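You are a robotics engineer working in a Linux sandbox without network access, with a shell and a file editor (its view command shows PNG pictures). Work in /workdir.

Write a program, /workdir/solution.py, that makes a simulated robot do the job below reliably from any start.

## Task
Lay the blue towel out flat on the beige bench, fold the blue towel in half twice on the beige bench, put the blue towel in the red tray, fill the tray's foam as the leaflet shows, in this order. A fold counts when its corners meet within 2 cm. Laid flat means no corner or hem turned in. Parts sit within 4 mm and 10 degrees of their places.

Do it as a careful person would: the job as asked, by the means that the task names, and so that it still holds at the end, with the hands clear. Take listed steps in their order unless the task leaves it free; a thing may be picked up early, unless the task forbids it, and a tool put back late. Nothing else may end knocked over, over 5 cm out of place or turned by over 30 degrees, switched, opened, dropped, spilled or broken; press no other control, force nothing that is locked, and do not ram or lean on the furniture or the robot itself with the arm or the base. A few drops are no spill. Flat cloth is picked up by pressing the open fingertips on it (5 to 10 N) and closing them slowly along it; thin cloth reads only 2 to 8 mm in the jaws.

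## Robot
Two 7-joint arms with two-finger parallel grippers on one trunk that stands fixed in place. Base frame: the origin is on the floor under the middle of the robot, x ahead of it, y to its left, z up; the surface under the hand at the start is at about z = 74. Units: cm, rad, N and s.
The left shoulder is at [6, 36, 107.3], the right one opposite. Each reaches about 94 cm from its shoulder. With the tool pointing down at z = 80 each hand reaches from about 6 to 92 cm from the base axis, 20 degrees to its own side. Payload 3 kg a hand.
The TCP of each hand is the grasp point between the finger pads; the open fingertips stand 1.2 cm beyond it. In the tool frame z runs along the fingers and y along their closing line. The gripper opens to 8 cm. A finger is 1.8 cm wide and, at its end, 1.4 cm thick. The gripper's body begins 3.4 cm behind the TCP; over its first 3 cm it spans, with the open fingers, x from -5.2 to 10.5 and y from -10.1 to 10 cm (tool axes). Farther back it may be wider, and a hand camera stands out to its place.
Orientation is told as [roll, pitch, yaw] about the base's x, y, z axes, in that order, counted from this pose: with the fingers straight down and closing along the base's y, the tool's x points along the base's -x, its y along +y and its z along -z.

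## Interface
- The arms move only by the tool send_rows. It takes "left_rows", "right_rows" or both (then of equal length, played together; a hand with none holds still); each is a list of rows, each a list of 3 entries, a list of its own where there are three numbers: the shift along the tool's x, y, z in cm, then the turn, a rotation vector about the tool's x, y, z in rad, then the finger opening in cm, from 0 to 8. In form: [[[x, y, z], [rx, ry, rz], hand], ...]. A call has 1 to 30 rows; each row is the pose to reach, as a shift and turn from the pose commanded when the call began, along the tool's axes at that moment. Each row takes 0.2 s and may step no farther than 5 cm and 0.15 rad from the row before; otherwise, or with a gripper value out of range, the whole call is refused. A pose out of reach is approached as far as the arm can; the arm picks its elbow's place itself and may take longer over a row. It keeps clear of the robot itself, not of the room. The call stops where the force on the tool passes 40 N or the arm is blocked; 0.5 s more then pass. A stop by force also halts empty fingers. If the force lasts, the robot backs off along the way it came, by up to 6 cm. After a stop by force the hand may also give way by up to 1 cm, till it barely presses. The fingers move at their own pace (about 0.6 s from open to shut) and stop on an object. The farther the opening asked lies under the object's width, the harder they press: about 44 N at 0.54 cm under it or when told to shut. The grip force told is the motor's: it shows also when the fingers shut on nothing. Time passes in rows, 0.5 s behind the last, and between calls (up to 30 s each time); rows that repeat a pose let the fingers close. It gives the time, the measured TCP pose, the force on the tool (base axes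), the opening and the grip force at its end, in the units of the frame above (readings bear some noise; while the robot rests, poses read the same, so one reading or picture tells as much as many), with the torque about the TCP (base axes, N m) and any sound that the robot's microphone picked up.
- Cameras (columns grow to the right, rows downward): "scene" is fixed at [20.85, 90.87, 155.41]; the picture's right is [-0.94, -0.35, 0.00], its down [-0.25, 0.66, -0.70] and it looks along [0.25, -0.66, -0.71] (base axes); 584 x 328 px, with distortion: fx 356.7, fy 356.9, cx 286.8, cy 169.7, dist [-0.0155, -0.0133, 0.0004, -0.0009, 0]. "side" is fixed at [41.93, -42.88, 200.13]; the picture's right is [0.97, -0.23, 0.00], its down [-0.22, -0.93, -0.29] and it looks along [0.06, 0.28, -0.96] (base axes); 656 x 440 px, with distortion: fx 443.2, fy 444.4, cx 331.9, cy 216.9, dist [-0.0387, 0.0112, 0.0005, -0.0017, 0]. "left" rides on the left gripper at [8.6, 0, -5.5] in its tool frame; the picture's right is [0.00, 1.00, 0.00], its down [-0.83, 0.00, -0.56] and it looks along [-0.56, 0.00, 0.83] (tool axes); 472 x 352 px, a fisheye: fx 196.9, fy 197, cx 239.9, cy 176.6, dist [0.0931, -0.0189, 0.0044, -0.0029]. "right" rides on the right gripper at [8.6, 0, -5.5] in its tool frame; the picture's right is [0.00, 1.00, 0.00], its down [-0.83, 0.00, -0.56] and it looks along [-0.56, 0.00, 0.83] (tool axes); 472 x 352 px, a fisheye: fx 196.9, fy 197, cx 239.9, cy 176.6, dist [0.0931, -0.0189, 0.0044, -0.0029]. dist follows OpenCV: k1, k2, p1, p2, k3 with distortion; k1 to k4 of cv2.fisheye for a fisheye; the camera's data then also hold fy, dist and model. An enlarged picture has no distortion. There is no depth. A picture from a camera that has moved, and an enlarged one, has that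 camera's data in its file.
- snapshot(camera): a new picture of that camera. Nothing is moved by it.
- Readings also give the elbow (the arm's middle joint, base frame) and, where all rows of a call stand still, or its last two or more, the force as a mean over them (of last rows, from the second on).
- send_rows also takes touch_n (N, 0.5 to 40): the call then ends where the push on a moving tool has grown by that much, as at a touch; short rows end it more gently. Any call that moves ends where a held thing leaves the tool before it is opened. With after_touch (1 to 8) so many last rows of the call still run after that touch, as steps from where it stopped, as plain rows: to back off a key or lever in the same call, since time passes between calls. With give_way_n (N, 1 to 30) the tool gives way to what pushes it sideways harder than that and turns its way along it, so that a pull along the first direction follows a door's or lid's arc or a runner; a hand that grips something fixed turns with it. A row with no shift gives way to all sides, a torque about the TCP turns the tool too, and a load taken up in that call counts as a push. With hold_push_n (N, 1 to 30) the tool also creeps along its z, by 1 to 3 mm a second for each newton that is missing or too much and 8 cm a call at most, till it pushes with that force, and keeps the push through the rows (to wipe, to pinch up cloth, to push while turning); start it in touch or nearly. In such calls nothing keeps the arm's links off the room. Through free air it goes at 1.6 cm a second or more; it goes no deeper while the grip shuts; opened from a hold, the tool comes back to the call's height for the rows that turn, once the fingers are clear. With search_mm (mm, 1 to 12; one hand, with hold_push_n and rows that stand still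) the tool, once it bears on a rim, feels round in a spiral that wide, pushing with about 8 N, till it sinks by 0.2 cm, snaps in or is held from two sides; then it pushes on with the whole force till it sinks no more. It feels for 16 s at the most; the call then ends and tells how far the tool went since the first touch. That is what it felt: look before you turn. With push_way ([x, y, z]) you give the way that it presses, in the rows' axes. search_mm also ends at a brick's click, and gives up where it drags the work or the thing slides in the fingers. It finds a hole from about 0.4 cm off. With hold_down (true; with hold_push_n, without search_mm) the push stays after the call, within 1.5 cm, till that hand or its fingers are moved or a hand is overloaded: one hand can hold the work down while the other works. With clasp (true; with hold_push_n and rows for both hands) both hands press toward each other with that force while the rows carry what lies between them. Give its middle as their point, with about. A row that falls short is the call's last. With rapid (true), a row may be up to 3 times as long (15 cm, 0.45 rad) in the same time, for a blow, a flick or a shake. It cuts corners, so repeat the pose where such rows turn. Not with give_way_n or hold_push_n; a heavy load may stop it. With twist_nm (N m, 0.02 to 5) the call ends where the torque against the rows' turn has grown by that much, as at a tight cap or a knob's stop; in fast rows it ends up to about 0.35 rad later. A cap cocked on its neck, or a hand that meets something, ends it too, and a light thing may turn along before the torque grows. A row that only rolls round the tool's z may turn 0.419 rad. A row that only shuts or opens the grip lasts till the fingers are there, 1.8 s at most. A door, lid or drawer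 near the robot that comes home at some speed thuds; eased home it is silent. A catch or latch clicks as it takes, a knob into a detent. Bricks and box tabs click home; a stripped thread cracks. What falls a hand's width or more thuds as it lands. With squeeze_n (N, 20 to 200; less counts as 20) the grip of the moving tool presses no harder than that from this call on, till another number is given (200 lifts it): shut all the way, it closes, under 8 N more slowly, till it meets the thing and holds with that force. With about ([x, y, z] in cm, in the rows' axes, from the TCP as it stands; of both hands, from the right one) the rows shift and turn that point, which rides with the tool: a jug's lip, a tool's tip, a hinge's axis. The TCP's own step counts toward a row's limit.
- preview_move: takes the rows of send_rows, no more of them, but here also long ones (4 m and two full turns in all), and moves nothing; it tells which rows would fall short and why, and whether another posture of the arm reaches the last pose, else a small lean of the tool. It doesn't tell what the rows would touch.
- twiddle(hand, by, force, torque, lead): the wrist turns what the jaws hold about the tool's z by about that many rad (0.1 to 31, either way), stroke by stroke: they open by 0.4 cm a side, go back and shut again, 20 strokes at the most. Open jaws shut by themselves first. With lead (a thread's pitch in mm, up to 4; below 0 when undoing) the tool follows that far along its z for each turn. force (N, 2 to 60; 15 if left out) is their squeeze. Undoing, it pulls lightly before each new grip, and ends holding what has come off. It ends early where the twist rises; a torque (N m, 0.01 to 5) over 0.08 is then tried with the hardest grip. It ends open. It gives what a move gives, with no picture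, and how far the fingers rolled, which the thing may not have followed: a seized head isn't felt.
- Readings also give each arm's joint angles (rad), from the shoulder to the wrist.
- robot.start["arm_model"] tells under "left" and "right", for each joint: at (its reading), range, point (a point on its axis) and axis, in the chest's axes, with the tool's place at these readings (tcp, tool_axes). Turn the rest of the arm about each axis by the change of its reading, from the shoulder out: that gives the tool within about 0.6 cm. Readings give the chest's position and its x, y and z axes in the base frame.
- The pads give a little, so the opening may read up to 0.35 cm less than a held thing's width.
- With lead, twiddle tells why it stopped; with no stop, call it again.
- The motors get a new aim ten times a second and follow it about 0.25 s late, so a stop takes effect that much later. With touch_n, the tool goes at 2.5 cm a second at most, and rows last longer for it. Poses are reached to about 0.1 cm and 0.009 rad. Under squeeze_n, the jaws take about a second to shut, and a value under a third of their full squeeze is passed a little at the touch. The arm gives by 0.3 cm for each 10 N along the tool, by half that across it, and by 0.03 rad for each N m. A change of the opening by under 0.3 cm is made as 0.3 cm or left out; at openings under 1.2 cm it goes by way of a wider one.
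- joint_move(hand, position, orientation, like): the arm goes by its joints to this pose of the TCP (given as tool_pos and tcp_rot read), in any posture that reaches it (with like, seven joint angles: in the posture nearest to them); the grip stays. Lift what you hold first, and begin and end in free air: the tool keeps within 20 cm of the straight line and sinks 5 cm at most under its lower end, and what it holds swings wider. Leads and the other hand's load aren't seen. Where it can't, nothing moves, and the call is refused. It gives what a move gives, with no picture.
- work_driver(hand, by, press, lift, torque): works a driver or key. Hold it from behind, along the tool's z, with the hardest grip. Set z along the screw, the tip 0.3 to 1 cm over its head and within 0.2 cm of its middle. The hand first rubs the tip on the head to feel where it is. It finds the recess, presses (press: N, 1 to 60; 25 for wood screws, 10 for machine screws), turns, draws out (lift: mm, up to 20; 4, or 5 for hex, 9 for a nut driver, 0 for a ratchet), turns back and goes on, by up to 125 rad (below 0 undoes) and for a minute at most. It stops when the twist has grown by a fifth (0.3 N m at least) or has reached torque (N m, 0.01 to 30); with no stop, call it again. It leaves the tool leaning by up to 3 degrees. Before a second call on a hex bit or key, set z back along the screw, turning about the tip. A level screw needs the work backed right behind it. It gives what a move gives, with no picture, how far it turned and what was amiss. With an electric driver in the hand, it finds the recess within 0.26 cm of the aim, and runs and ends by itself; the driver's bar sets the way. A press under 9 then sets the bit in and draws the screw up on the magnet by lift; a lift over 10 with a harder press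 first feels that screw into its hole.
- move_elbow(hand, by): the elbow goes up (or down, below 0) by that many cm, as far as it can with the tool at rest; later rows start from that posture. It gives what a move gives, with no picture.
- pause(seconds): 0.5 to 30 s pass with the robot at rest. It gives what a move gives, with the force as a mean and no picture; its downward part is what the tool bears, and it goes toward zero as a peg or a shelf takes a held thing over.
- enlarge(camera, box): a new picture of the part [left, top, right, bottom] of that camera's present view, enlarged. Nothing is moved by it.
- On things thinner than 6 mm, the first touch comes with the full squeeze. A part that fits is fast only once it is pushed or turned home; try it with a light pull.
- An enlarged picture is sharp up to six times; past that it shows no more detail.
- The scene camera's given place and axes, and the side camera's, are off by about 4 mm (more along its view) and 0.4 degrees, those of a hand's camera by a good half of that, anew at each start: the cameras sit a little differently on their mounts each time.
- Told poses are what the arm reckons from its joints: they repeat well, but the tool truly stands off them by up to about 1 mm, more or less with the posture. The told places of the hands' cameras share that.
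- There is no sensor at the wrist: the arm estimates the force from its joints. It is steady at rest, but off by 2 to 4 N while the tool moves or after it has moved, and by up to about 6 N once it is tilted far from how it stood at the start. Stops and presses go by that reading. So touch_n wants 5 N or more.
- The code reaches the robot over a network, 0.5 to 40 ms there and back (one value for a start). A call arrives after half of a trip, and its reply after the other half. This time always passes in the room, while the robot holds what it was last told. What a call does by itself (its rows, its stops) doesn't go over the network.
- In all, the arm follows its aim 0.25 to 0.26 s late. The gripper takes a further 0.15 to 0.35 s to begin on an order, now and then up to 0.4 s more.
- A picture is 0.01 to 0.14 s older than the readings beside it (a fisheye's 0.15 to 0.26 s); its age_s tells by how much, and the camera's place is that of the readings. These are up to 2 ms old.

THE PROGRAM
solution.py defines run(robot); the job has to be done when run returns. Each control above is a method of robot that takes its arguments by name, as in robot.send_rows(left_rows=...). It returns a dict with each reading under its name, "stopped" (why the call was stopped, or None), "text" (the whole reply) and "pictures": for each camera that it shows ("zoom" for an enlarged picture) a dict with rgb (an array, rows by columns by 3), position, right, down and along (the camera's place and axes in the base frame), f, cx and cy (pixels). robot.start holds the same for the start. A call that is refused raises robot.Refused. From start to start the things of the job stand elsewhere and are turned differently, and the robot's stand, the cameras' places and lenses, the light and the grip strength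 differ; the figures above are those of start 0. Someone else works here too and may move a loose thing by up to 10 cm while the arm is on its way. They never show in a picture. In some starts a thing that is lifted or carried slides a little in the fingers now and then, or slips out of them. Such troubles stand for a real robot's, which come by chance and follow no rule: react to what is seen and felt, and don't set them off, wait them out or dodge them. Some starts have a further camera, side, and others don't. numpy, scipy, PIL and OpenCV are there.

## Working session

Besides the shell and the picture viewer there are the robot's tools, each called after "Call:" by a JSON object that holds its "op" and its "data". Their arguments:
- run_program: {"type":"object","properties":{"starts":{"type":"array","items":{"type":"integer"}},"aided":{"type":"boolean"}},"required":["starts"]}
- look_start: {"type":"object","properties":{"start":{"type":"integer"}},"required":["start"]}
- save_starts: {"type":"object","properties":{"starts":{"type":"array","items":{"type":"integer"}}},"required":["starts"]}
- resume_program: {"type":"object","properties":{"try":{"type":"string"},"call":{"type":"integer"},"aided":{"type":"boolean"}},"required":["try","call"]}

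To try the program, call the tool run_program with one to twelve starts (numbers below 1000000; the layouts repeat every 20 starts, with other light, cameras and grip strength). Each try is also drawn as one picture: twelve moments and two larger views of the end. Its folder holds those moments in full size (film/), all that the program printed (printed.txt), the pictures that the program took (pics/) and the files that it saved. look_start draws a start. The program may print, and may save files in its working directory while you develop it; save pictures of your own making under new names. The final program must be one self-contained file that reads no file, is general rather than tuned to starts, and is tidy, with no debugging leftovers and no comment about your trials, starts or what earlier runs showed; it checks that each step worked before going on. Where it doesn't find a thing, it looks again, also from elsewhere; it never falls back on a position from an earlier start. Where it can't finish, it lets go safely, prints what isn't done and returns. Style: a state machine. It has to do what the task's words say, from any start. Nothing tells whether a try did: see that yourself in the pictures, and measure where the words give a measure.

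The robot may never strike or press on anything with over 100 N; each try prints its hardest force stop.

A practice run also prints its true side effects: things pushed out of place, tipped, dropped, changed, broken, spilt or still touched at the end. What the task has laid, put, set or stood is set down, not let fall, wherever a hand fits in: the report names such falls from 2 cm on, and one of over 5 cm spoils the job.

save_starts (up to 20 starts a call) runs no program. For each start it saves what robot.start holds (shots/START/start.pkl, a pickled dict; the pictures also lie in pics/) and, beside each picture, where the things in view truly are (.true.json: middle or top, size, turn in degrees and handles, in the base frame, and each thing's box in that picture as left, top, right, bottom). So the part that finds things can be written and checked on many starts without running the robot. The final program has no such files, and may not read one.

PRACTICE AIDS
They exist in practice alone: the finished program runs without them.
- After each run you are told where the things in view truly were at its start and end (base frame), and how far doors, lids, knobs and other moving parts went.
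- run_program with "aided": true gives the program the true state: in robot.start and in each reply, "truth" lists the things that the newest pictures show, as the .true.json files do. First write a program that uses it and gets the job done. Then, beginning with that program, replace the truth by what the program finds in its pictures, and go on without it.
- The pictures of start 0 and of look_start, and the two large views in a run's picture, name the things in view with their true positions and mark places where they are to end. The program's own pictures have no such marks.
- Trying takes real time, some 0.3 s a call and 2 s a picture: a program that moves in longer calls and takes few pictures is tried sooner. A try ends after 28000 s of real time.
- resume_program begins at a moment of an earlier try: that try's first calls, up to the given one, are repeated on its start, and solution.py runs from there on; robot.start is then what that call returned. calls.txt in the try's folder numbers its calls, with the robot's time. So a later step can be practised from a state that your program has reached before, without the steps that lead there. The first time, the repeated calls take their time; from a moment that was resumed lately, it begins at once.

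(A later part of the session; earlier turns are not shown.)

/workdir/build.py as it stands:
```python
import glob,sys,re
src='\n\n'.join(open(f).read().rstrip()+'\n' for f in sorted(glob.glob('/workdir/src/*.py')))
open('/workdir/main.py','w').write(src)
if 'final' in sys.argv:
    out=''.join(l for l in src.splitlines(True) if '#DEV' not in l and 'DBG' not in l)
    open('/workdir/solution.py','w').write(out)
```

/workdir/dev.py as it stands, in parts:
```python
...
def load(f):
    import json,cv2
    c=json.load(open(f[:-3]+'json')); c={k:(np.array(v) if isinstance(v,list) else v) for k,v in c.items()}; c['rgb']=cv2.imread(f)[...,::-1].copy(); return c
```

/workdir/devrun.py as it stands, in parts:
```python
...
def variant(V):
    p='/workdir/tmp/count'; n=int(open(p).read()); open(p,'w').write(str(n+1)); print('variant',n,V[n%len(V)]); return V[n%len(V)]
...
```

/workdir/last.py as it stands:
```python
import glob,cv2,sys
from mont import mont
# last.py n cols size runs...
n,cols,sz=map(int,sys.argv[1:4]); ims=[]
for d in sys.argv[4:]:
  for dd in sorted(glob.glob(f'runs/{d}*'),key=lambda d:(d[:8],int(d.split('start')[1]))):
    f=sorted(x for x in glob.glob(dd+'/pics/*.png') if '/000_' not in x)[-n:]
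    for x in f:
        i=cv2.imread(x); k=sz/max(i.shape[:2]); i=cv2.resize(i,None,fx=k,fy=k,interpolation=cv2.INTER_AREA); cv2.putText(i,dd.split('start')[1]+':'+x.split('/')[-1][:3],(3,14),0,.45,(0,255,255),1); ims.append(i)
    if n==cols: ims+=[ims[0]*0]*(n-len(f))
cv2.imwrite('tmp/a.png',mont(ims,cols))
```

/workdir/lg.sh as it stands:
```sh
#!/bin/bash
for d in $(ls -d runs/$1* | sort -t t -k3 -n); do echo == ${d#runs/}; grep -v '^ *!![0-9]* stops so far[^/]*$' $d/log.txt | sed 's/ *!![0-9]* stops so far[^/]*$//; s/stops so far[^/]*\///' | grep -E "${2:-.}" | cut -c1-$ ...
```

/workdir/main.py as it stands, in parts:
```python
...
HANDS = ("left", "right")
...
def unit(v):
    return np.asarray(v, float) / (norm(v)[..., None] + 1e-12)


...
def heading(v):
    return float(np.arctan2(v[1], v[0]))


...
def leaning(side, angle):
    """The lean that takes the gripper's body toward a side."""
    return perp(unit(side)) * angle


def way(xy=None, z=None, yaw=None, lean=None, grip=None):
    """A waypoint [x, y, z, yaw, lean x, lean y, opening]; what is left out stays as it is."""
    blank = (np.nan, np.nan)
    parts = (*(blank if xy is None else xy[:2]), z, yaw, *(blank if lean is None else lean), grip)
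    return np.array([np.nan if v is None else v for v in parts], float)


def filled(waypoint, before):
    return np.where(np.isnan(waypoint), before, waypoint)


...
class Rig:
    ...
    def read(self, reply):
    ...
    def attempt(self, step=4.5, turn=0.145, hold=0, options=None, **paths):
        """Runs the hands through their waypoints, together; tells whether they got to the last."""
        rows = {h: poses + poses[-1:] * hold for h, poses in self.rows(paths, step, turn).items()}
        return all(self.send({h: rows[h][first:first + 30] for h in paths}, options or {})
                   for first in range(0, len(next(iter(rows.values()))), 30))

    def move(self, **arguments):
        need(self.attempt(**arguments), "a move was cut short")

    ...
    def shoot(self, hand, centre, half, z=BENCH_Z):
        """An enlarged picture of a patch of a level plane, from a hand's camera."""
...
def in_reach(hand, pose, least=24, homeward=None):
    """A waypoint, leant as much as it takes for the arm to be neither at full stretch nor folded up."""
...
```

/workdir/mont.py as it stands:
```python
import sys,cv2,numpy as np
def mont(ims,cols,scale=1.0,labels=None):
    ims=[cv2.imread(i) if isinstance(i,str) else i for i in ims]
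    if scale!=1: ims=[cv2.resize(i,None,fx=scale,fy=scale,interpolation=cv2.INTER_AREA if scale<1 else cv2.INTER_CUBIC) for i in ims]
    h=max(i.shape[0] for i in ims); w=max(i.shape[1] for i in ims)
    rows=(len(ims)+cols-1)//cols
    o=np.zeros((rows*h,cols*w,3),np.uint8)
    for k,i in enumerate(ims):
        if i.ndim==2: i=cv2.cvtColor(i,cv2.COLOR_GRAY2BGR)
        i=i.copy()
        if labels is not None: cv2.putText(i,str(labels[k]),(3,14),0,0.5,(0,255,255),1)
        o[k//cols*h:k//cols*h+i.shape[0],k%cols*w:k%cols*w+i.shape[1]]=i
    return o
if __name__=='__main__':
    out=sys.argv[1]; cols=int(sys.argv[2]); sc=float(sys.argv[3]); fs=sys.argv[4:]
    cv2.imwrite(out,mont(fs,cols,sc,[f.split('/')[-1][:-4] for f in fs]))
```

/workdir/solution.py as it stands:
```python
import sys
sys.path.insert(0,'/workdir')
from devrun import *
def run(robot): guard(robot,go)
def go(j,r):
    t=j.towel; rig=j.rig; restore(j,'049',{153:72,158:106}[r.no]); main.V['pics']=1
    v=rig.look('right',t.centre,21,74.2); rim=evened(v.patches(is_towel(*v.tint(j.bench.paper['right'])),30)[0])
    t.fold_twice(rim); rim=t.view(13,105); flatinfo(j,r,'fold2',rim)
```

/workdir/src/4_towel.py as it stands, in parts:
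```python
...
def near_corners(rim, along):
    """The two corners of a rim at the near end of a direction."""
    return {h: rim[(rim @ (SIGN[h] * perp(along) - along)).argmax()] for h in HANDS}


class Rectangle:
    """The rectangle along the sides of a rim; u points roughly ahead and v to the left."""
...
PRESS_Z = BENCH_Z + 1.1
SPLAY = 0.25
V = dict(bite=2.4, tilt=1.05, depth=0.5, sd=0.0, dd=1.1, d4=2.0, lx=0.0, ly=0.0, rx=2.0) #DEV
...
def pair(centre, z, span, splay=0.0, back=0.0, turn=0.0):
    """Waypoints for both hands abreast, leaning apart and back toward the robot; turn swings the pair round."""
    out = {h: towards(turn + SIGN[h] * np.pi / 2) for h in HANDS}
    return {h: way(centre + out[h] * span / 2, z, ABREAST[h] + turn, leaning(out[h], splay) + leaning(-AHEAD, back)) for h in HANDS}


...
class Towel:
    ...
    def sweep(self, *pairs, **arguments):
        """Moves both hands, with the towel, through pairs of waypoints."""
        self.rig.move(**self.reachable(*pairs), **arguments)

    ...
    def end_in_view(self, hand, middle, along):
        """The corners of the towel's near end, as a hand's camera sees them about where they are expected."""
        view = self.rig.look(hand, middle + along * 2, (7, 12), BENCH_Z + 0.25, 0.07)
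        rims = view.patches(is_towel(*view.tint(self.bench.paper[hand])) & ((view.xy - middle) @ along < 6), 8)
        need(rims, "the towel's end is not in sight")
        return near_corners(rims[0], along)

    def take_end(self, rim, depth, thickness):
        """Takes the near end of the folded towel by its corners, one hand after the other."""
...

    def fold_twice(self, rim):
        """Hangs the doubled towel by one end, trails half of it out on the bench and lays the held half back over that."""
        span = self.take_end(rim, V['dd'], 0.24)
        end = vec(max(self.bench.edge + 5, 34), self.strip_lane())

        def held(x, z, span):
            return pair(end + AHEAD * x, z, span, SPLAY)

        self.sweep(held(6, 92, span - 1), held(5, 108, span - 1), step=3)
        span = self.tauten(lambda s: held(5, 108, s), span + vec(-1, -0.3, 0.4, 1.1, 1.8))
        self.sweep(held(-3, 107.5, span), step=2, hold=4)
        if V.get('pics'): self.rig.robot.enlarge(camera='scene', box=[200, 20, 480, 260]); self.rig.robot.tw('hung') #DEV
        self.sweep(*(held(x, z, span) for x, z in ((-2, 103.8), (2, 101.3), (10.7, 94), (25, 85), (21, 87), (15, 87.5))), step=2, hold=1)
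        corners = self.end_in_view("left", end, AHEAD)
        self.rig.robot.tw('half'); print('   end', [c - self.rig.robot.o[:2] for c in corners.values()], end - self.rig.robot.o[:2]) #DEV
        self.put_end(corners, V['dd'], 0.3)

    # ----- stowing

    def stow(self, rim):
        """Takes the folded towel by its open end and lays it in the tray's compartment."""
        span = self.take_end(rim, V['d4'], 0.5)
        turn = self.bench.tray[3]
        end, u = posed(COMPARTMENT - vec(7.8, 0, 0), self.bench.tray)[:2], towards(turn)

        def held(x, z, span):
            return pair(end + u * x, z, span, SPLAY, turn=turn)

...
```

View /workdir/tmp/a.png

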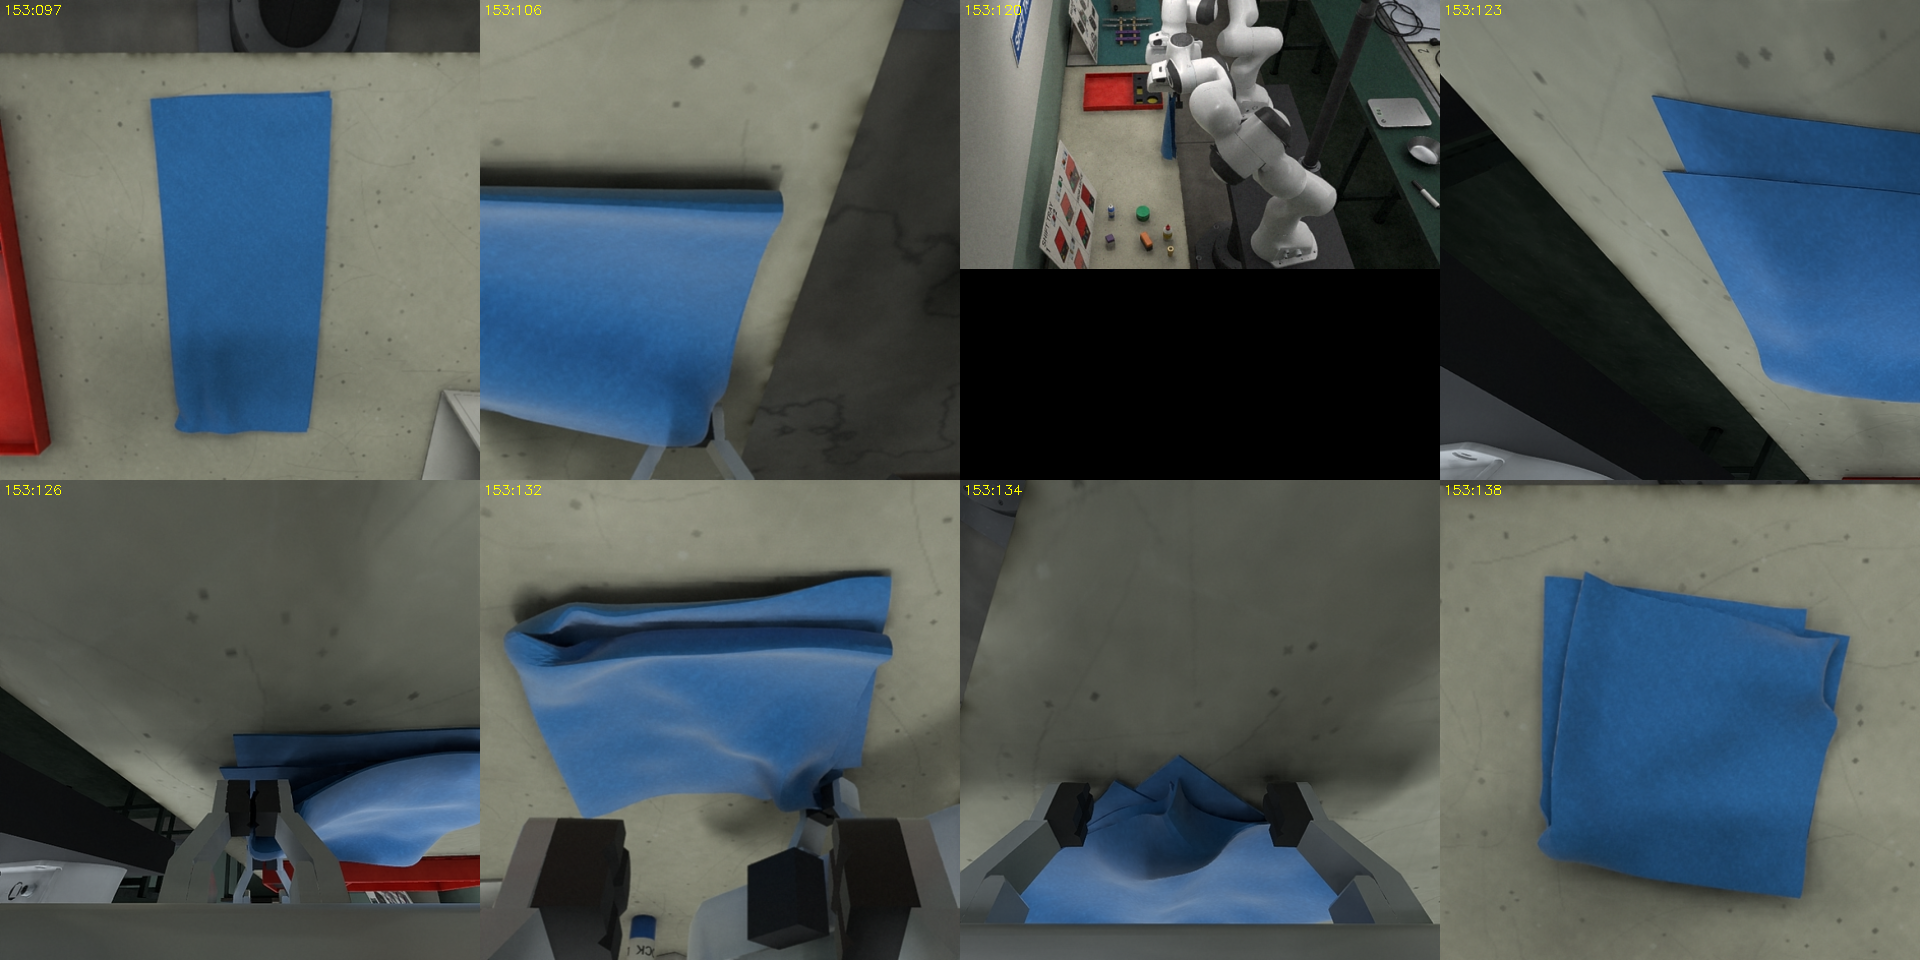

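```bash
cd /workdir; cp src/4_towel.py tmp/4_towel_zigzag.py; python - <<'E'
s=open('src/4_towel.py').read()
i=s.index('    def fold_twice(self'); k=s.index('    # ----- stowing')
s=s[:i]+'''    def fold_twice(self, rim):
        """Carries the near end of the doubled towel over onto its far end."""
        rig, box = self.rig, Rectangle(rim)
        u, v = box.u, box.v
        span = self.take_end(rim, V['dd'], 0.24)
        start = (rig.aim["left"][:2] + rig.aim["right"][:2]) / 2
        self.sweep(pair(start + u * 4, 83, span, SPLAY, turn=heading(u)), step=1.5, hold=1)
        far = dict(zip(HANDS[::-1], near_corners(rim, -u).values()))
        seen = dict(zip(HANDS[::-1], self.end_in_view("left", (far["left"] + far["right"]) / 2, -u).values()))
        rig.robot.tw('half'); print('   far', [c - rig.robot.o[:2] for c in far.values()], [c - rig.robot.o[:2] for c in seen.values()]) #DEV
        far = seen
        end = (far["left"] + far["right"]) / 2 - u * 2.4
        self.sweep(*(pair(end - u * back, z, span, SPLAY, turn=heading(u)) for back, z in ((14.3, 88.6), (10, 87.4), (5.7, 84), (1.5, 79.5), (0, 77.4))), step=1.5)
        rig.attempt(step=0.3, right=way(z=PRESS_Z + 1.3))
        if V.get('pics'): rig.shoot('left', rig.aim['left'], 6, 75); rig.robot.tw('down') #DEV
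        at = rig.aim["right"][:2]
        rig.attempt(hold=1, right=[way(at + u * gap / 2, grip=gap) for gap in np.linspace(0.2, 1, 5) * 4])
        rig.move(right=[way(at + u * 4, 78), way(z=81), in_reach("right", filled(way(at - u * 6 - v * 9, 90), rig.aim["right"]), 27)])
        out = unit(u + v)
        rig.move(step=1.0, left=in_reach("left", way(far["left"] - out * V['in'], 77.4, heading(u) + V['yaw'], leaning(out, V['lean']), 0)))
        rig.attempt(step=0.3, left=way(z=PRESS_Z + 0.9 + 0.7 * V['lean']))
        if V.get('pics'): rig.shoot('right', rig.aim['left'][:2] - u * 5 - v * 5, 10, 75); rig.robot.tw('turned') #DEV
        rig.attempt(hold=1, left=[way(grip=gap) for gap in np.linspace(0.2, 1, 6) * 7])
        if V.get('pics'): rig.shoot('left', rig.aim['left'], 6, 75); rig.robot.tw('open') #DEV
        self.centre = end - u * 6

'''+s[k:]
open('src/4_towel.py','w').write(s)
s=open('solution.py').read()
s=s.replace("main.V['pics']=1","main.V['pics']=1; main.V.update(variant([{'yaw':-2.356,'lean':0,'in':0.7},{'yaw':0.785,'lean':0.6,'in':2.5}]))")
open('solution.py','w').write(s)
E
echo 0 > tmp/count; python build.py
```

```text
(no output)
```

Call:
{"op": "resume_program", "data": {"try": "049_start153", "call": 72, "aided": true}}

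```text
start 153: the program ran to its end; ended at 177 s after 31 calls; force stops 1, the hardest at 40 N; side effects: none; picture: runs/055_start153/film.png
truly, at the start (base frame, cm): blue towel middle [61.5, -11.7, 75.9], its own corners [[65.2, -10.1, 74.1], [70.9, -15.6, 75.6], [65.6, -23.0, 75.1], [52.7, -3.4, 74.1]], 31% lying open; beige bench top [59.7, -7.0, 74.0], turned -90.0 degrees; red tray top [63.0, -39.0, 74.4], turned -90.0 degrees; grease tin middle [50.2, 22.5, 75.8], turned 7.0 degrees; oil bottle middle [42.0, 32.1, 78.3], turned -12.0 degrees; threadlock bottle middle [61.6, 21.7, 77.5], turned 20.0 degrees; bit case middle [49.5, 34.5, 76.1], turned -66.0 degrees; earplug case middle [62.0, 33.5, 76.0], turned 24.0 degrees; air coupling middle [41.5, 38.9, 76.1], turned 105.0 degrees; leaflet middle [75.8, 31.4, 88.3], turned -94.0 degrees; red tray middle [56.5, -39.0, 75.5], turned -90.0 degrees
truly, at the end (base frame, cm): blue towel middle [63.1, -11.2, 74.9], its own corners [[69.0, -2.3, 74.3], [68.7, -2.8, 74.1], [66.5, -2.3, 75.5], [66.4, -3.0, 76.7]], 22% lying open; beige bench top [59.7, -7.0, 74.0], turned -90.0 degrees; red tray top [63.0, -46.4, 74.4], turned -90.0 degrees; grease tin middle [50.2, 22.5, 75.8], turned 7.0 degrees; oil bottle middle [42.0, 32.1, 78.3], turned -12.0 degrees; threadlock bottle middle [61.6, 21.7, 77.5], turned 20.0 degrees; bit case middle [49.5, 34.5, 76.1], turned -66.0 degrees; earplug case middle [62.0, 33.5, 76.0], turned 24.0 degrees; air coupling middle [41.5, 38.9, 76.1], turned 105.0 degrees; leaflet middle [75.8, 31.4, 88.3], turned -94.0 degrees; red tray middle [56.5, -46.3, 75.5], turned -90.0 degrees
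```

Call:
{"op": "resume_program", "data": {"try": "049_start153", "call": 72, "aided": true}}

```text
start 153: the program ran to its end; ended at 180 s after 33 calls; force stops 1, the hardest at 40 N; side effects: none; picture: runs/056_start153/film.png
truly, at the start (base frame, cm): blue towel middle [61.5, -11.7, 75.9], its own corners [[65.2, -10.1, 74.1], [70.9, -15.6, 75.6], [65.6, -23.0, 75.1], [52.7, -3.4, 74.1]], 31% lying open; beige bench top [59.7, -7.0, 74.0], turned -90.0 degrees; red tray top [63.0, -39.0, 74.4], turned -90.0 degrees; grease tin middle [50.2, 22.5, 75.8], turned 7.0 degrees; oil bottle middle [42.0, 32.1, 78.3], turned -12.0 degrees; threadlock bottle middle [61.6, 21.7, 77.5], turned 20.0 degrees; bit case middle [49.5, 34.5, 76.1], turned -66.0 degrees; earplug case middle [62.0, 33.5, 76.0], turned 24.0 degrees; air coupling middle [41.5, 38.9, 76.1], turned 105.0 degrees; leaflet middle [75.8, 31.4, 88.3], turned -94.0 degrees; red tray middle [56.5, -39.0, 75.5], turned -90.0 degrees
truly, at the end (base frame, cm): blue towel middle [65.0, -10.1, 74.7], its own corners [[69.0, -2.2, 74.2], [68.7, -2.8, 74.1], [70.8, -1.8, 75.4], [70.4, 2.1, 74.1]], 28% lying open; beige bench top [59.7, -7.0, 74.0], turned -90.0 degrees; red tray top [63.0, -46.4, 74.4], turned -90.0 degrees; grease tin middle [50.2, 22.5, 75.8], turned 7.0 degrees; oil bottle middle [42.0, 32.1, 78.3], turned -12.0 degrees; threadlock bottle middle [61.6, 21.7, 77.5], turned 20.0 degrees; bit case middle [49.5, 34.5, 76.1], turned -66.0 degrees; earplug case middle [62.0, 33.5, 76.0], turned 24.0 degrees; air coupling middle [41.5, 38.9, 76.1], turned 105.0 degrees; leaflet middle [76.1, 31.6, 88.3], turned -93.0 degrees
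```

```bash
cd /workdir; ./lg.sh 055; ./lg.sh 056; python last.py 4 4 450 055 056
```

```text
== 055_start153
variant 0 {'yaw': -2.356, 'lean': 0, 'in': 0.7}
  press [(75.21, 2)]  !!6 stopped in row 1 (left hand):  limit at 40 N
 shut 0.23 up 0.23
[left] #9 t139/50 (33.1 25.2 0.3) (33.0 24.8 0.1) (3.0 23.2 1.5) (3.1 22.7 1.6) 0.44 top 4.6 meet 0.5
   right corner moved [-1.12  4.32]
  press 75.54 10 shut 75.63 9 0.96 scooped [0.23, 0.26]
[half] #16 t149/114 (33.0 25.1 0.3) (32.8 24.7 0.1) (8.3 23.2 8.5) (8.3 22.8 8.6) 0.38 top 11.2 meet 0.5
   far [array([35.88,  7.4 ]), array([36.13, 22.55])] [array([38.59,  5.14]), array([32.99, 24.67])]
[down] #19 t156/162 (33.0 25.1 0.3) (32.8 24.7 0.1) (33.2 20.2 2.9) (33.3 19.7 3.0) 0.24 top 5.3 MEET 5.4
[turned] #24 t163/211 (33.0 25.1 0.3) (32.8 24.7 0.1) (33.0 24.6 1.6) (32.5 24.1 1.6) 0.22 top 4.7 MEET 1.1
[open] #26 t170/249 (33.0 25.2 0.3) (32.8 24.7 0.1) (30.5 25.2 1.5) (30.5 24.5 2.7) 0.22 top 5.0 MEET 2.7
[fold2] #29 t177/264 (33.0 25.2 0.3) (32.8 24.7 0.1) (30.5 25.2 1.5) (30.5 24.5 2.7) 0.22 top 5.0 MEET 2.7
   F None [14.01 16.9 ] fill 0.994 gaps [0.5 0.1 0.8 0.3] c [27.01  4.16] 0.11 @29 t177
== 056_start153
variant 1 {'yaw': 0.785, 'lean': 0.6, 'in': 2.5}
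  press [(75.21, 2)]  !!6 stopped in row 1 (left hand):  limit at 40 N
 shut 0.23 up 0.23
[left] #9 t139/51 (33.1 25.2 0.3) (33.0 24.8 0.1) (3.0 23.2 1.5) (3.1 22.7 1.6) 0.44 top 4.6 meet 0.5
   right corner moved [-1.12  4.32]
  press 75.54 10 shut 75.63 10 0.96 scooped [0.23, 0.26]
[half] #16 t149/118 (33.0 25.1 0.3) (32.8 24.7 0.1) (8.3 23.2 8.5) (8.3 22.8 8.6) 0.38 top 11.2 meet 0.5
   far [array([35.88,  7.4 ]), array([36.13, 22.55])] [array([38.45,  5.21]), array([32.85, 24.74])]
[down] #19 t156/166 (33.1 25.2 0.3) (32.8 24.7 0.1) (33.1 20.2 2.9) (33.2 19.8 2.9) 0.23 top 5.3 MEET 5.4
  !!22 the left wrist leant on something, up to 7 N
  !!23 the left wrist leant on something, up to 5 N
[turned] #24 t164/223 (33.0 25.3 0.3) (32.8 24.7 0.1) (30.8 22.6 2.3) (30.8 22.7 2.2) 0.25 top 3.8 MEET 3.5
[open] #26 t172/261 (33.1 25.3 0.2) (32.8 24.7 0.1) (32.8 22.9 2.9) (34.0 26.0 4.1) 0.25 top 4.1 MEET 3.4
[fold2] #31 t180/284 (33.0 25.3 0.2) (32.8 24.7 0.1) (34.8 25.7 1.4) (34.5 29.6 0.1) 0.28 top 3.6 MEET 5.2
   F 2 [17.82 17.47] fill 0.975 gaps [1.8 0.4 2.4 0.9] c [29.55  5.95] 0.29 @31 t180
```

View /workdir/tmp/a.png

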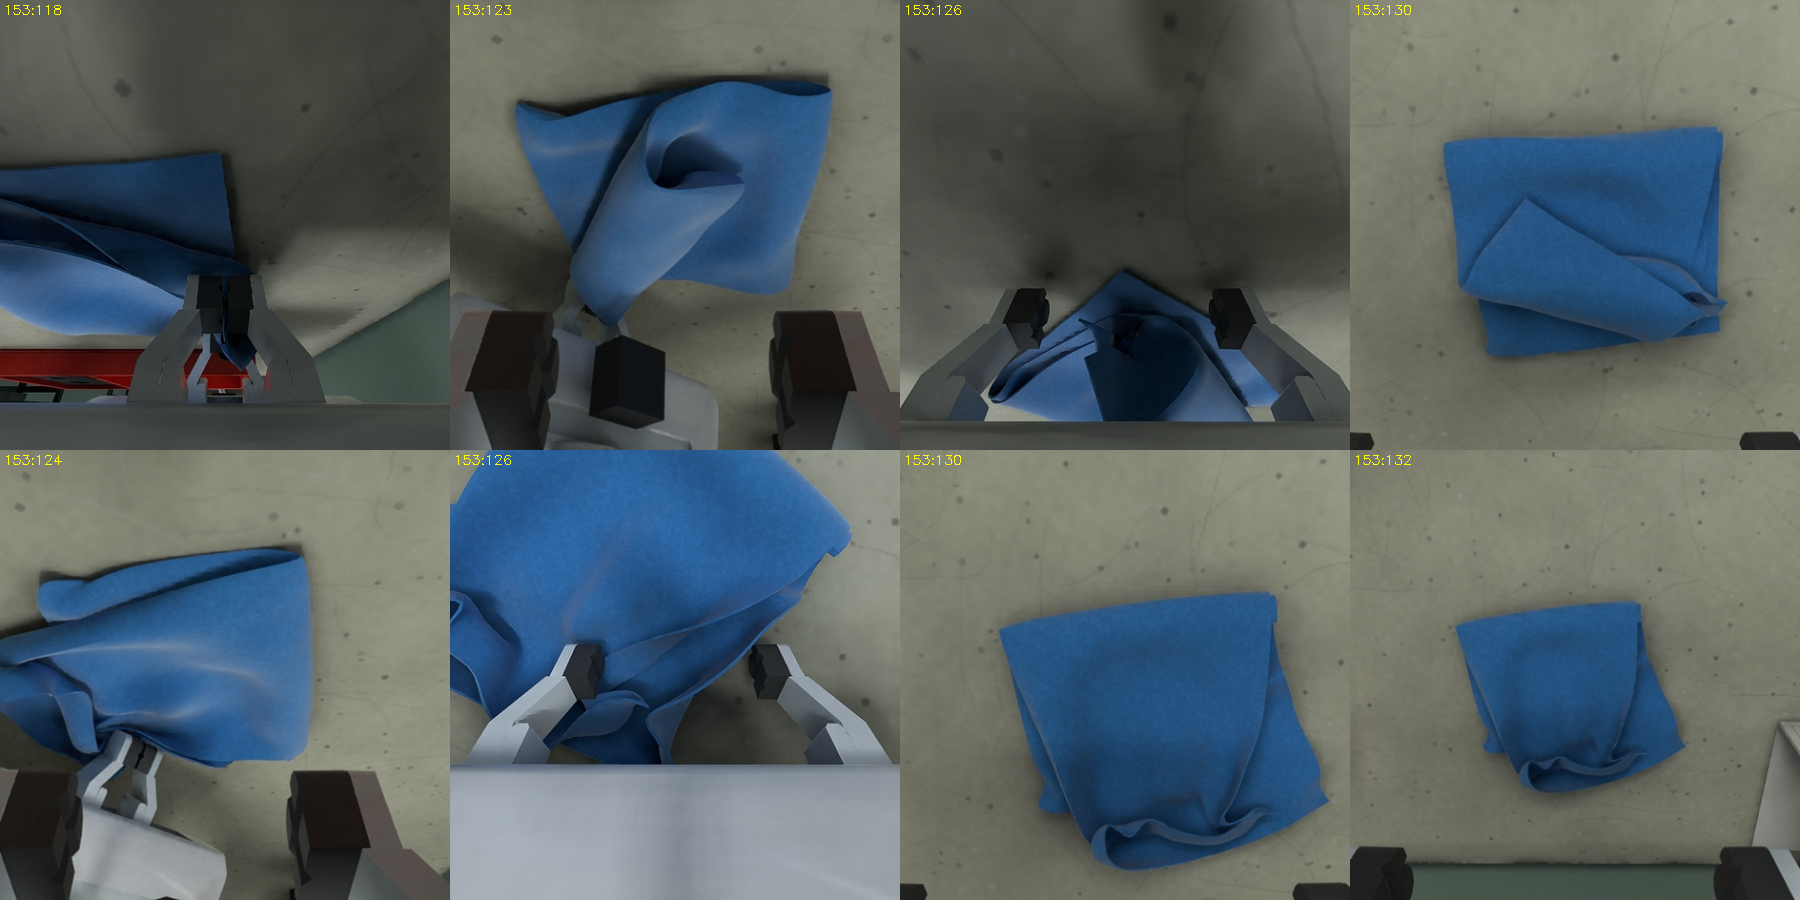

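```bash
cd /workdir; grep -n "def fold" -A42 tmp/4_towel_margin.py | cut -c1-190 | head -110; for r in 040 041 042 043 044 045 046 047 048; do ./lg.sh $r 'fold1|fold2' 170 | grep -B1 '^\[' | grep -v '^--'; done
```

```text
73:def folds_shown(rim):
74-    """0, 1 or 2 if the rim is that of the towel lying flat or neatly folded so many times, else None."""
75-    box = Rectangle(rim)
76-    short, long = sorted(box.size)
77-    whole = area(rim) > 0.96 * short * long
78-    if whole and short > 32.0 and box.corner_gap() < 1.1:
79-        return 0
80-    if whole and 15.5 < short < 17.6 and 32.0 < long < 34.6 and box.corner_gap() < 2.0:
81-        return 1
82-    if area(rim) > 0.92 * short * long and short > 15 and long < 18.2:
83-        return 2
84-
85-
86-# ---------------------------------------------------------------- handling the towel
87-
88-ELBOW_OUT = (-0.7, 1.1, 1.4, 2.1, -1.1, 1.4, -0.3)
89-ELBOW_UP = (0.0, 0.1, 0.0, 2.1, 0.0, 0.9, 0.0)
90-ABREAST = {"left": -np.pi / 2, "right": np.pi / 2}
91-PRESS_Z = BENCH_Z + 1.1
92-SPLAY = 0.25
93-V = dict(slide=2.0, inset=0.95) #DEV
94-OVER = -3
95-
96-
97-def pair(centre, z, span, splay=0.0, back=0.0, turn=0.0):
98-    """Waypoints for both hands abreast, leaning apart and back toward the robot; turn swings the pair round."""
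99-    out = {h: towards(turn + SIGN[h] * np.pi / 2) for h in HANDS}
100-    return {h: way(centre + out[h] * span / 2, z, ABREAST[h] + turn, leaning(out[h], splay) + leaning(-AHEAD, back)) for h in HANDS}
101-
102-
103-class Towel:
104-    """The two-handed work on the towel."""
105-
106-    def __init__(self, rig, bench):
107-        self.rig, self.bench = rig, bench
108-        self.centre = self.lane = None
109-
110-    def ready(self, like):
111-        """Puts the arms, well above the bench, in a posture."""
112-        for hand in HANDS:
113-            self.rig.move(**{hand: way(z=max(92, self.rig.aim[hand][2]), grip=8)})
114-            goal = way((self.bench.edge + 17, self.bench.home[1] + 25 + SIGN[hand] * 22), 104, ABREAST[hand] * (like is ELBOW_OUT))
115-            self.rig.posture(hand, goal, like)
--
265:    def fold_once(self, rim):
266-        """Lifts the flat towel by the ends of its midline and lays it down doubled."""
267-        box, start = Rectangle(rim), vec(np.clip(59, self.bench.edge + 26, self.bench.leaflet[0] - 1.5), self.lane)
268-        right, left = chord(rim, box.centre, box.v)
269-        middle, span, turn = box.centre + box.v * (left + right) / 2, left - right - 2.8, heading(box.u)
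270-        self.pinch({h: filled(p, way(grip=4.4)) for h, p in pair(middle, PRESS_Z, span, turn=turn).items()})
271-        self.sweep(pair(middle, 86, span - 1, turn=turn), pair(start, 93, span - 1.2, back=0.45), step=2.5)
272-        self.lay_doubled(start, self.tauten(lambda s: pair(start, 93, s, back=0.45), span + vec(-0.8, -0.2, 0.4, 1.0)), 0.0, back=0.45)
273-
274:    def fold_twice(self, rim, lane):
275-        """Lifts the doubled towel by the middles of its crease and its open side, swings it round and lays it down."""
276-        rig, box, start = self.rig, Rectangle(rim), vec(max(58, self.bench.edge + 26), lane)
277-        crease, hem = (box.centre + box.u * d for d in chord(rim, box.centre, box.u))
278-        turn = heading(box.v)
279-        far = way(hem - box.u * 2.2, None, ABREAST["right"] + turn, leaning(box.u, 0.33), 4.6)
280-        rig.move(**self.approach({"right": far}))
281-        self.press({"right": far})
282-        rig.attempt(step=0.4, hold=1, right=way(hem - box.u * (2.2 + V['slide']), rig.pos["right"][2] - 0.1))
283-        rig.move(hold=1, right=[way(z=77), way(hem - box.u * 2.5, 79)])
284-        view = rig.look("right", hem, 3, BENCH_Z + 0.15, 0.04)
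285-        line = hem + np.outer(np.arange(-2, 2, 0.05), box.u)
286-        blue = view.sample(is_towel(*view.tint(self.bench.paper["right"])) * 1.0, np.c_[line, np.full(len(line), view.z)])
287-        print(' hem', line[0] + box.u * 0.05 * blue.sum() - hem) #DEV
288-        hem = line[0] + box.u * 0.05 * blue.sum()
289-        grasps = {"left": way(crease + box.u * 1.1, None, ABREAST["left"] + turn, leaning(-box.u, 0.15), 4.6),
290-                  "right": filled(way(hem - box.u * V['inset']), far)}
291-        self.pinch(grasps)
292-        rig.shoot('right', hem, 4, 78) #DEV
293-        middle, span = (grasps["left"][:2] + grasps["right"][:2]) / 2, norm(grasps["left"][:2] - grasps["right"][:2]) - 0.3
294-        swing = np.linspace(0, 1, 5)
295-        self.sweep(pair(middle, 86, span, SPLAY, turn=turn), step=2.5)
296-        self.sweep(*(pair(middle + (start - middle) * k, 93, span, SPLAY, turn=turn * (1 - k)) for k in swing), hold=2)
297-        self.lay_doubled(start, span + 0.3, 0.5, SPLAY)
298-
299-    # ----- stowing
300-
301-    def stow(self, rim):
302-        """Scoops up both ends of the last crease and lays the folded towel in the tray's compartment."""
303-        rig, box = self.rig, Rectangle(rim)
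304-        turn, span, opening = heading(box.u), box.size[1] - 3.2, 5.0
305-        crease = box.centre - box.u * box.size[0] / 2
306-        grasps = {h: filled(p, way(grip=opening)) for h, p in
307-                  pair(crease + box.u * (opening / 2 - 0.4), PRESS_Z, span, SPLAY, 0.05, turn).items()}
308-        rig.move(**self.approach(grasps))
309-        self.press(grasps, -0.1)
310-        rig.attempt(options={"squeeze_n": 200}, **{h: [way(g[:2] + box.u * (opening - max(gap, 0.8)) / 2, rig.pos[h][2] - 0.08, grip=gap)
311-                                                       for gap in (*np.linspace(opening, 1.4, 5)[1:], 0, 0, 0)] for h, g in grasps.items()})
312-        self.lift(HANDS)
313-        self.sweep(pair(crease + box.u * 10, 88, span, SPLAY, turn=turn), pair(crease + box.u * 14, 94, span, SPLAY, turn=turn), step=2.5)
314-        goal, turn = posed(COMPARTMENT, self.bench.tray)[:2], self.bench.tray[3]
315-        self.sweep(pair(goal + towards(turn) * 6, 94, span, SPLAY, turn=turn), hold=3)
316-        path = ((6, 89), (5, 86.5), (2, 84), (-3.5, 79), (-4.5, 76.8))
== 041_start144
[fold1] #105 t183/616 (23.3 29.2 1.1) (23.0 -4.5 0.2) (22.6 -4.6 0.1) (23.1 29.1 0.8) 0.52 top 1.1
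== 041_start151
[fold1] #82 t150/550 (22.5 28.6 0.4) (22.4 -5.1 0.3) (22.1 -5.2 0.3) (22.2 28.4 0.1) 0.5 top 1.1
== 041_start153
[fold1] #69 t124/466 (23.2 28.8 1.1) (23.0 -4.8 0.6) (22.8 -5.1 0.4) (23.0 28.6 0.9) 0.53 top 1.1
== 041_start158
[fold1] #116 t209/666 (22.2 29.2 1.3) (22.5 -4.4 0.2) (21.9 -4.7 0.2) (22.2 29.0 1.1) 0.52 top 1.3
== 041_start159
[fold1] #95 t173/598 (23.0 29.3 0.8) (22.2 -4.3 0.4) (21.9 -4.4 0.1) (22.9 29.0 0.6) 0.52 top 0.9
[fold2] #114 t218/796 (24.0 15.7 0.5) (22.0 14.6 0.1) (22.7 13.6 0.3) (22.6 13.9 1.0) 0.25 top 3.0
== 042_start158
[fold1] #19 t213/127 (29.2 29.2 1.2) (29.2 -4.4 0.3) (29.1 -4.6 0.2) (29.2 29.1 1.0) 0.51 top 1.2 meet 0.2
[fold2] #39 t257/339 (29.6 5.4 1.3) (24.3 5.9 0.1) (28.9 4.7 0.6) (29.5 5.0 1.4) 0.26 top 2.6 MEET 5.3
== 043_start153
[fold2] #23 t171/131 (25.1 15.4 0.2) (21.1 11.9 0.1) (18.8 16.8 0.1) (21.4 22.7 0.1) 0.28 top 3.8 meet 5.5
== 044_start151
[fold2] #23 t197/233 (24.5 12.5 0.1) (22.9 13.0 0.1) (17.8 21.8 0.1) (23.3 24.0 0.1) 0.28 top 4.2 meet 6.0
== 045_start153
[fold2] #29 t169/206 (23.6 2.9 1.2) (14.8 -2.2 0.1) (22.4 2.8 0.1) (23.1 3.1 0.8) 0.3 top 3.1 meet 0.8
```

```bash
cd /workdir; python - <<'E'
import pickle,glob,re,numpy as np
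T=pickle.load(open('data/truth.pkl','rb'))
print(T[13]['beige bench_top'], T[13]['red tray'])
seen=set()
for f in sorted(glob.glob('runs/0[345]*/state*.pkl')):
    n=int(re.findall(r'start(\d+)',f)[0])
    if n in seen: continue
    try: S=pickle.load(open(f,'rb'))
    except Exception as e: continue
    seen.add(n); t=T[n%20]
    print(n,'%.2f'%(S['bench']['edge']-(t['beige bench_top']['top'][0]-23.75)),'%.2f'%(S['bench']['home'][0]-t['red tray']['centre'][0]),'%.2f'%(t['red tray']['centre'][0]-t['beige bench_top']['top'][0]),end=' | ')
E
echo; ./lg.sh 051 'flat|laid' 120 | head -30; ./lg.sh 051 ' F ' 120 | head -14
```

```text
{'name': 'beige bench', 'top': [59.7, -7.0, 74.0], 'size': [118.0, 47.5], 'yaw': -90.0} {'name': 'red tray', 'centre': [56.5, -39.0, 75.5], 'size': [23.0, 35.0, 3.0], 'yaw': -90.0, 'tilt': 0, 'foot_top_z': [74.0, 77.0], 'box': [-3, 45, 70, 188]}
151 -1.17 -0.02 -3.20 | 141 -0.82 0.03 -3.30 | 144 -0.35 -0.20 -3.20 | 158 -0.95 0.10 -3.20 | 159 -0.58 -0.23 -3.30 | 140 -0.57 0.38 -3.20 | 153 -0.47 -0.22 -3.20 | 164 -0.43 -0.08 -3.20 | 171 -0.81 0.24 -3.20 | 172 -0.57 0.18 -3.20 | 173 -0.39 0.06 -3.20 | 178 -0.64 0.11 -3.20 | 179 -0.34 0.01 -3.30 | 193 -0.93 -0.18 -3.20 | 
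== 051_start164
[laid] #97 t153/362 (26.0 30.6 0.6) (27.8 -2.8 0.1) (-2.9 -4.7 -4.2) (-1.4 28.3 -5.4) 0.87 top 0.6 
[flat] #104 t167/397 (35.5 29.2 0.5) (35.8 -4.0 0.1) (2.0 -4.9 0.1) (1.8 28.9 0.1) 1.0 top 0.5 
== 051_start165
== 051_start171
[laid] #64 t108/280 (23.8 31.9 0.4) (26.2 -1.3 0.1) (-1.9 -3.3 -5.9) (-0.5 28.7 -7.6) 0.82 top 0.5 
[flat] #71 t123/313 (34.8 29.8 0.4) (35.2 -3.4 0.1) (1.3 -3.7 0.1) (1.3 29.7 0.2) 1.0 top 0.6 
== 051_start172
[laid] #71 t111/284 (22.8 32.4 0.1) (25.5 -0.9 0.3) (-1.4 -3.3 -6.4) (-0.5 28.2 -7.9) 0.8 top 0.9 
[flat] #78 t125/315 (34.8 30.2 0.1) (35.5 -3.3 0.1) (1.6 -4.0 0.1) (1.4 29.1 0.1) 1.0 top 0.5 
== 051_start173
[laid] #49 t80/248 (26.1 30.9 0.6) (27.8 -2.5 0.1) (-2.0 -3.3 -4.8) (-1.5 28.7 -4.7) 0.87 top 0.6 
[flat] #56 t94/275 (35.3 29.4 0.5) (35.8 -4.1 0.1) (1.9 -4.4 0.1) (2.0 29.0 0.1) 1.0 top 0.6 
== 051_start178
[laid] #82 t150/335 (24.8 33.0 0.2) (27.8 -0.2 0.1) (-3.0 -3.0 -4.3) (-0.8 29.6 -6.3) 0.85 top 0.6 
[flat] #89 t165/367 (34.9 29.2 0.2) (35.5 -4.0 0.1) (1.7 -4.7 0.1) (1.5 28.8 0.1) 1.0 top 0.7 
== 051_start179
== 051_start193
[laid] #49 t81/228 (25.6 30.8 0.4) (27.1 -2.6 0.1) (-2.4 -3.8 -4.9) (-0.7 28.4 -5.5) 0.86 top 0.5 
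[flat] #56 t96/257 (35.0 29.4 0.2) (35.5 -4.1 0.1) (1.8 -4.5 0.1) (1.5 28.8 0.1) 1.0 top 0.6 
== 051_start164
   F None [28.28 32.77] fill 1.001 gaps [0.8 0.4 0.4 0.2] c [12.92  0.68] 0.05 @97 t153
   F 0 [33.55 33.16] fill 1.003 gaps [0.2 0.1 0.3 0. ] c [18.74 -0.41] 0.00 @104 t167
   F 1 [33.75 17.23] fill 0.996 gaps [1.1 0.1 0.6 0.6] c [18.32  4.97] 0.05 @122 t201
   F 2 [16.5  18.03] fill 0.990 gaps [0.3 0.3 0.9 1.1] c [27.62  5.24] 0.05 @142 t237
   F 2 [16.49 18.01] fill 0.991 gaps [0.3 0.3 0.9 1.1] c [27.63  5.33] 0.05 @154 t259
   F None [16.92 18.5 ] fill 0.969 gaps [1.2 1.1 1.7 0.9] c [ 18.33 -20.34] -0.00 @173 t297
== 051_start165
== 051_start171
   F None [26.38 32.69] fill 0.998 gaps [1.1 0.2 0.2 0.4] c [12.31  1.41] 0.06 @64 t108
   F 0 [33.4  33.16] fill 0.999 gaps [0.3 0.3 0.3 0.2] c [18.45  0.07] -0.00 @71 t123
   F 1 [33.67 16.66] fill 0.998 gaps [0.3 0.1 0.1 0.4] c [18.68 -0.77] 0.00 @88 t164
   F 2 [17.98 17.  ] fill 0.983 gaps [0.2 0.7 1.6 0.3] c [29.55 -0.89] -0.00 @108 t201
   F 2 [17.99 17.03] fill 0.982 gaps [0.2 0.6 1.6 0.3] c [29.61 -0.96] -0.00 @120 t222
```

```bash
cd /workdir; python - <<'E'
import pickle,glob,re,numpy as np,cv2
np.set_printoptions(linewidth=220,precision=2,suppress=True)
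from mont import mont
T=pickle.load(open('data/truth.pkl','rb')); ims=[]
for f in sorted(glob.glob('runs/0[45][19]*/laid.pkl'))[-12:]:
    n=int(re.findall(r'start(\d+)',f)[0]); (rim,rgb,o),tr=pickle.load(open(f,'rb'))
    e=T[n%20]['beige bench_top']['top'][0]-23.75
    xs=o[0]+np.arange(rgb.shape[1])*.1-e; k=np.abs(xs).argmin()
    rows=np.r_[0:35,-35:0]
    p=np.median(rgb[rows].max(-1),0)
    print(n,p[k-14:k+10:2].astype(int), '%.2f'%xs[k-20+np.diff(cv2.GaussianBlur(p[k-20:k+20],(0,0),1.5).ravel()).argmax()])
    ims.append(cv2.resize(rgb[:, max(k-50,0):k+70, ::-1],(120,460)))
cv2.imwrite('tmp/a.png',mont(ims,12))
E
```

```text
158 [ 68  66  68  83  94 119 125 128 131 137 138 137] -0.55
159 [ 61  61  82 125 142 151 155 156 159 159 161 161] -1.00
144 [ 73  72  87 129 159 177 183 187 189 192 194 196] -0.93
151 [ 67  67  66  67  68  88 119 140 150 152 156 159] -0.31
153 [ 65  64  64 103 134 152 156 158 161 162 161 161] -0.77
158 [ 83  81  82  97 117 144 150 157 158 162 163 163] -0.74
164 [ 73  76  77 123 155 176 186 191 194 197 200 199] -0.93
171 [ 83  82  81  81 101 123 155 170 176 177 181 183] -0.41
172 [ 65  67  65  66  72  85 139 153 158 161 162 166] -0.37
173 [ 64  64  60  57  80 106 128 137 142 146 148 148] -0.49
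178 [ 91  92  92  92 109 146 171 184 188 191 193 194] -0.54
193 [ 61  59  58  96 131 146 152 154 156 159 161 160] -0.83
```

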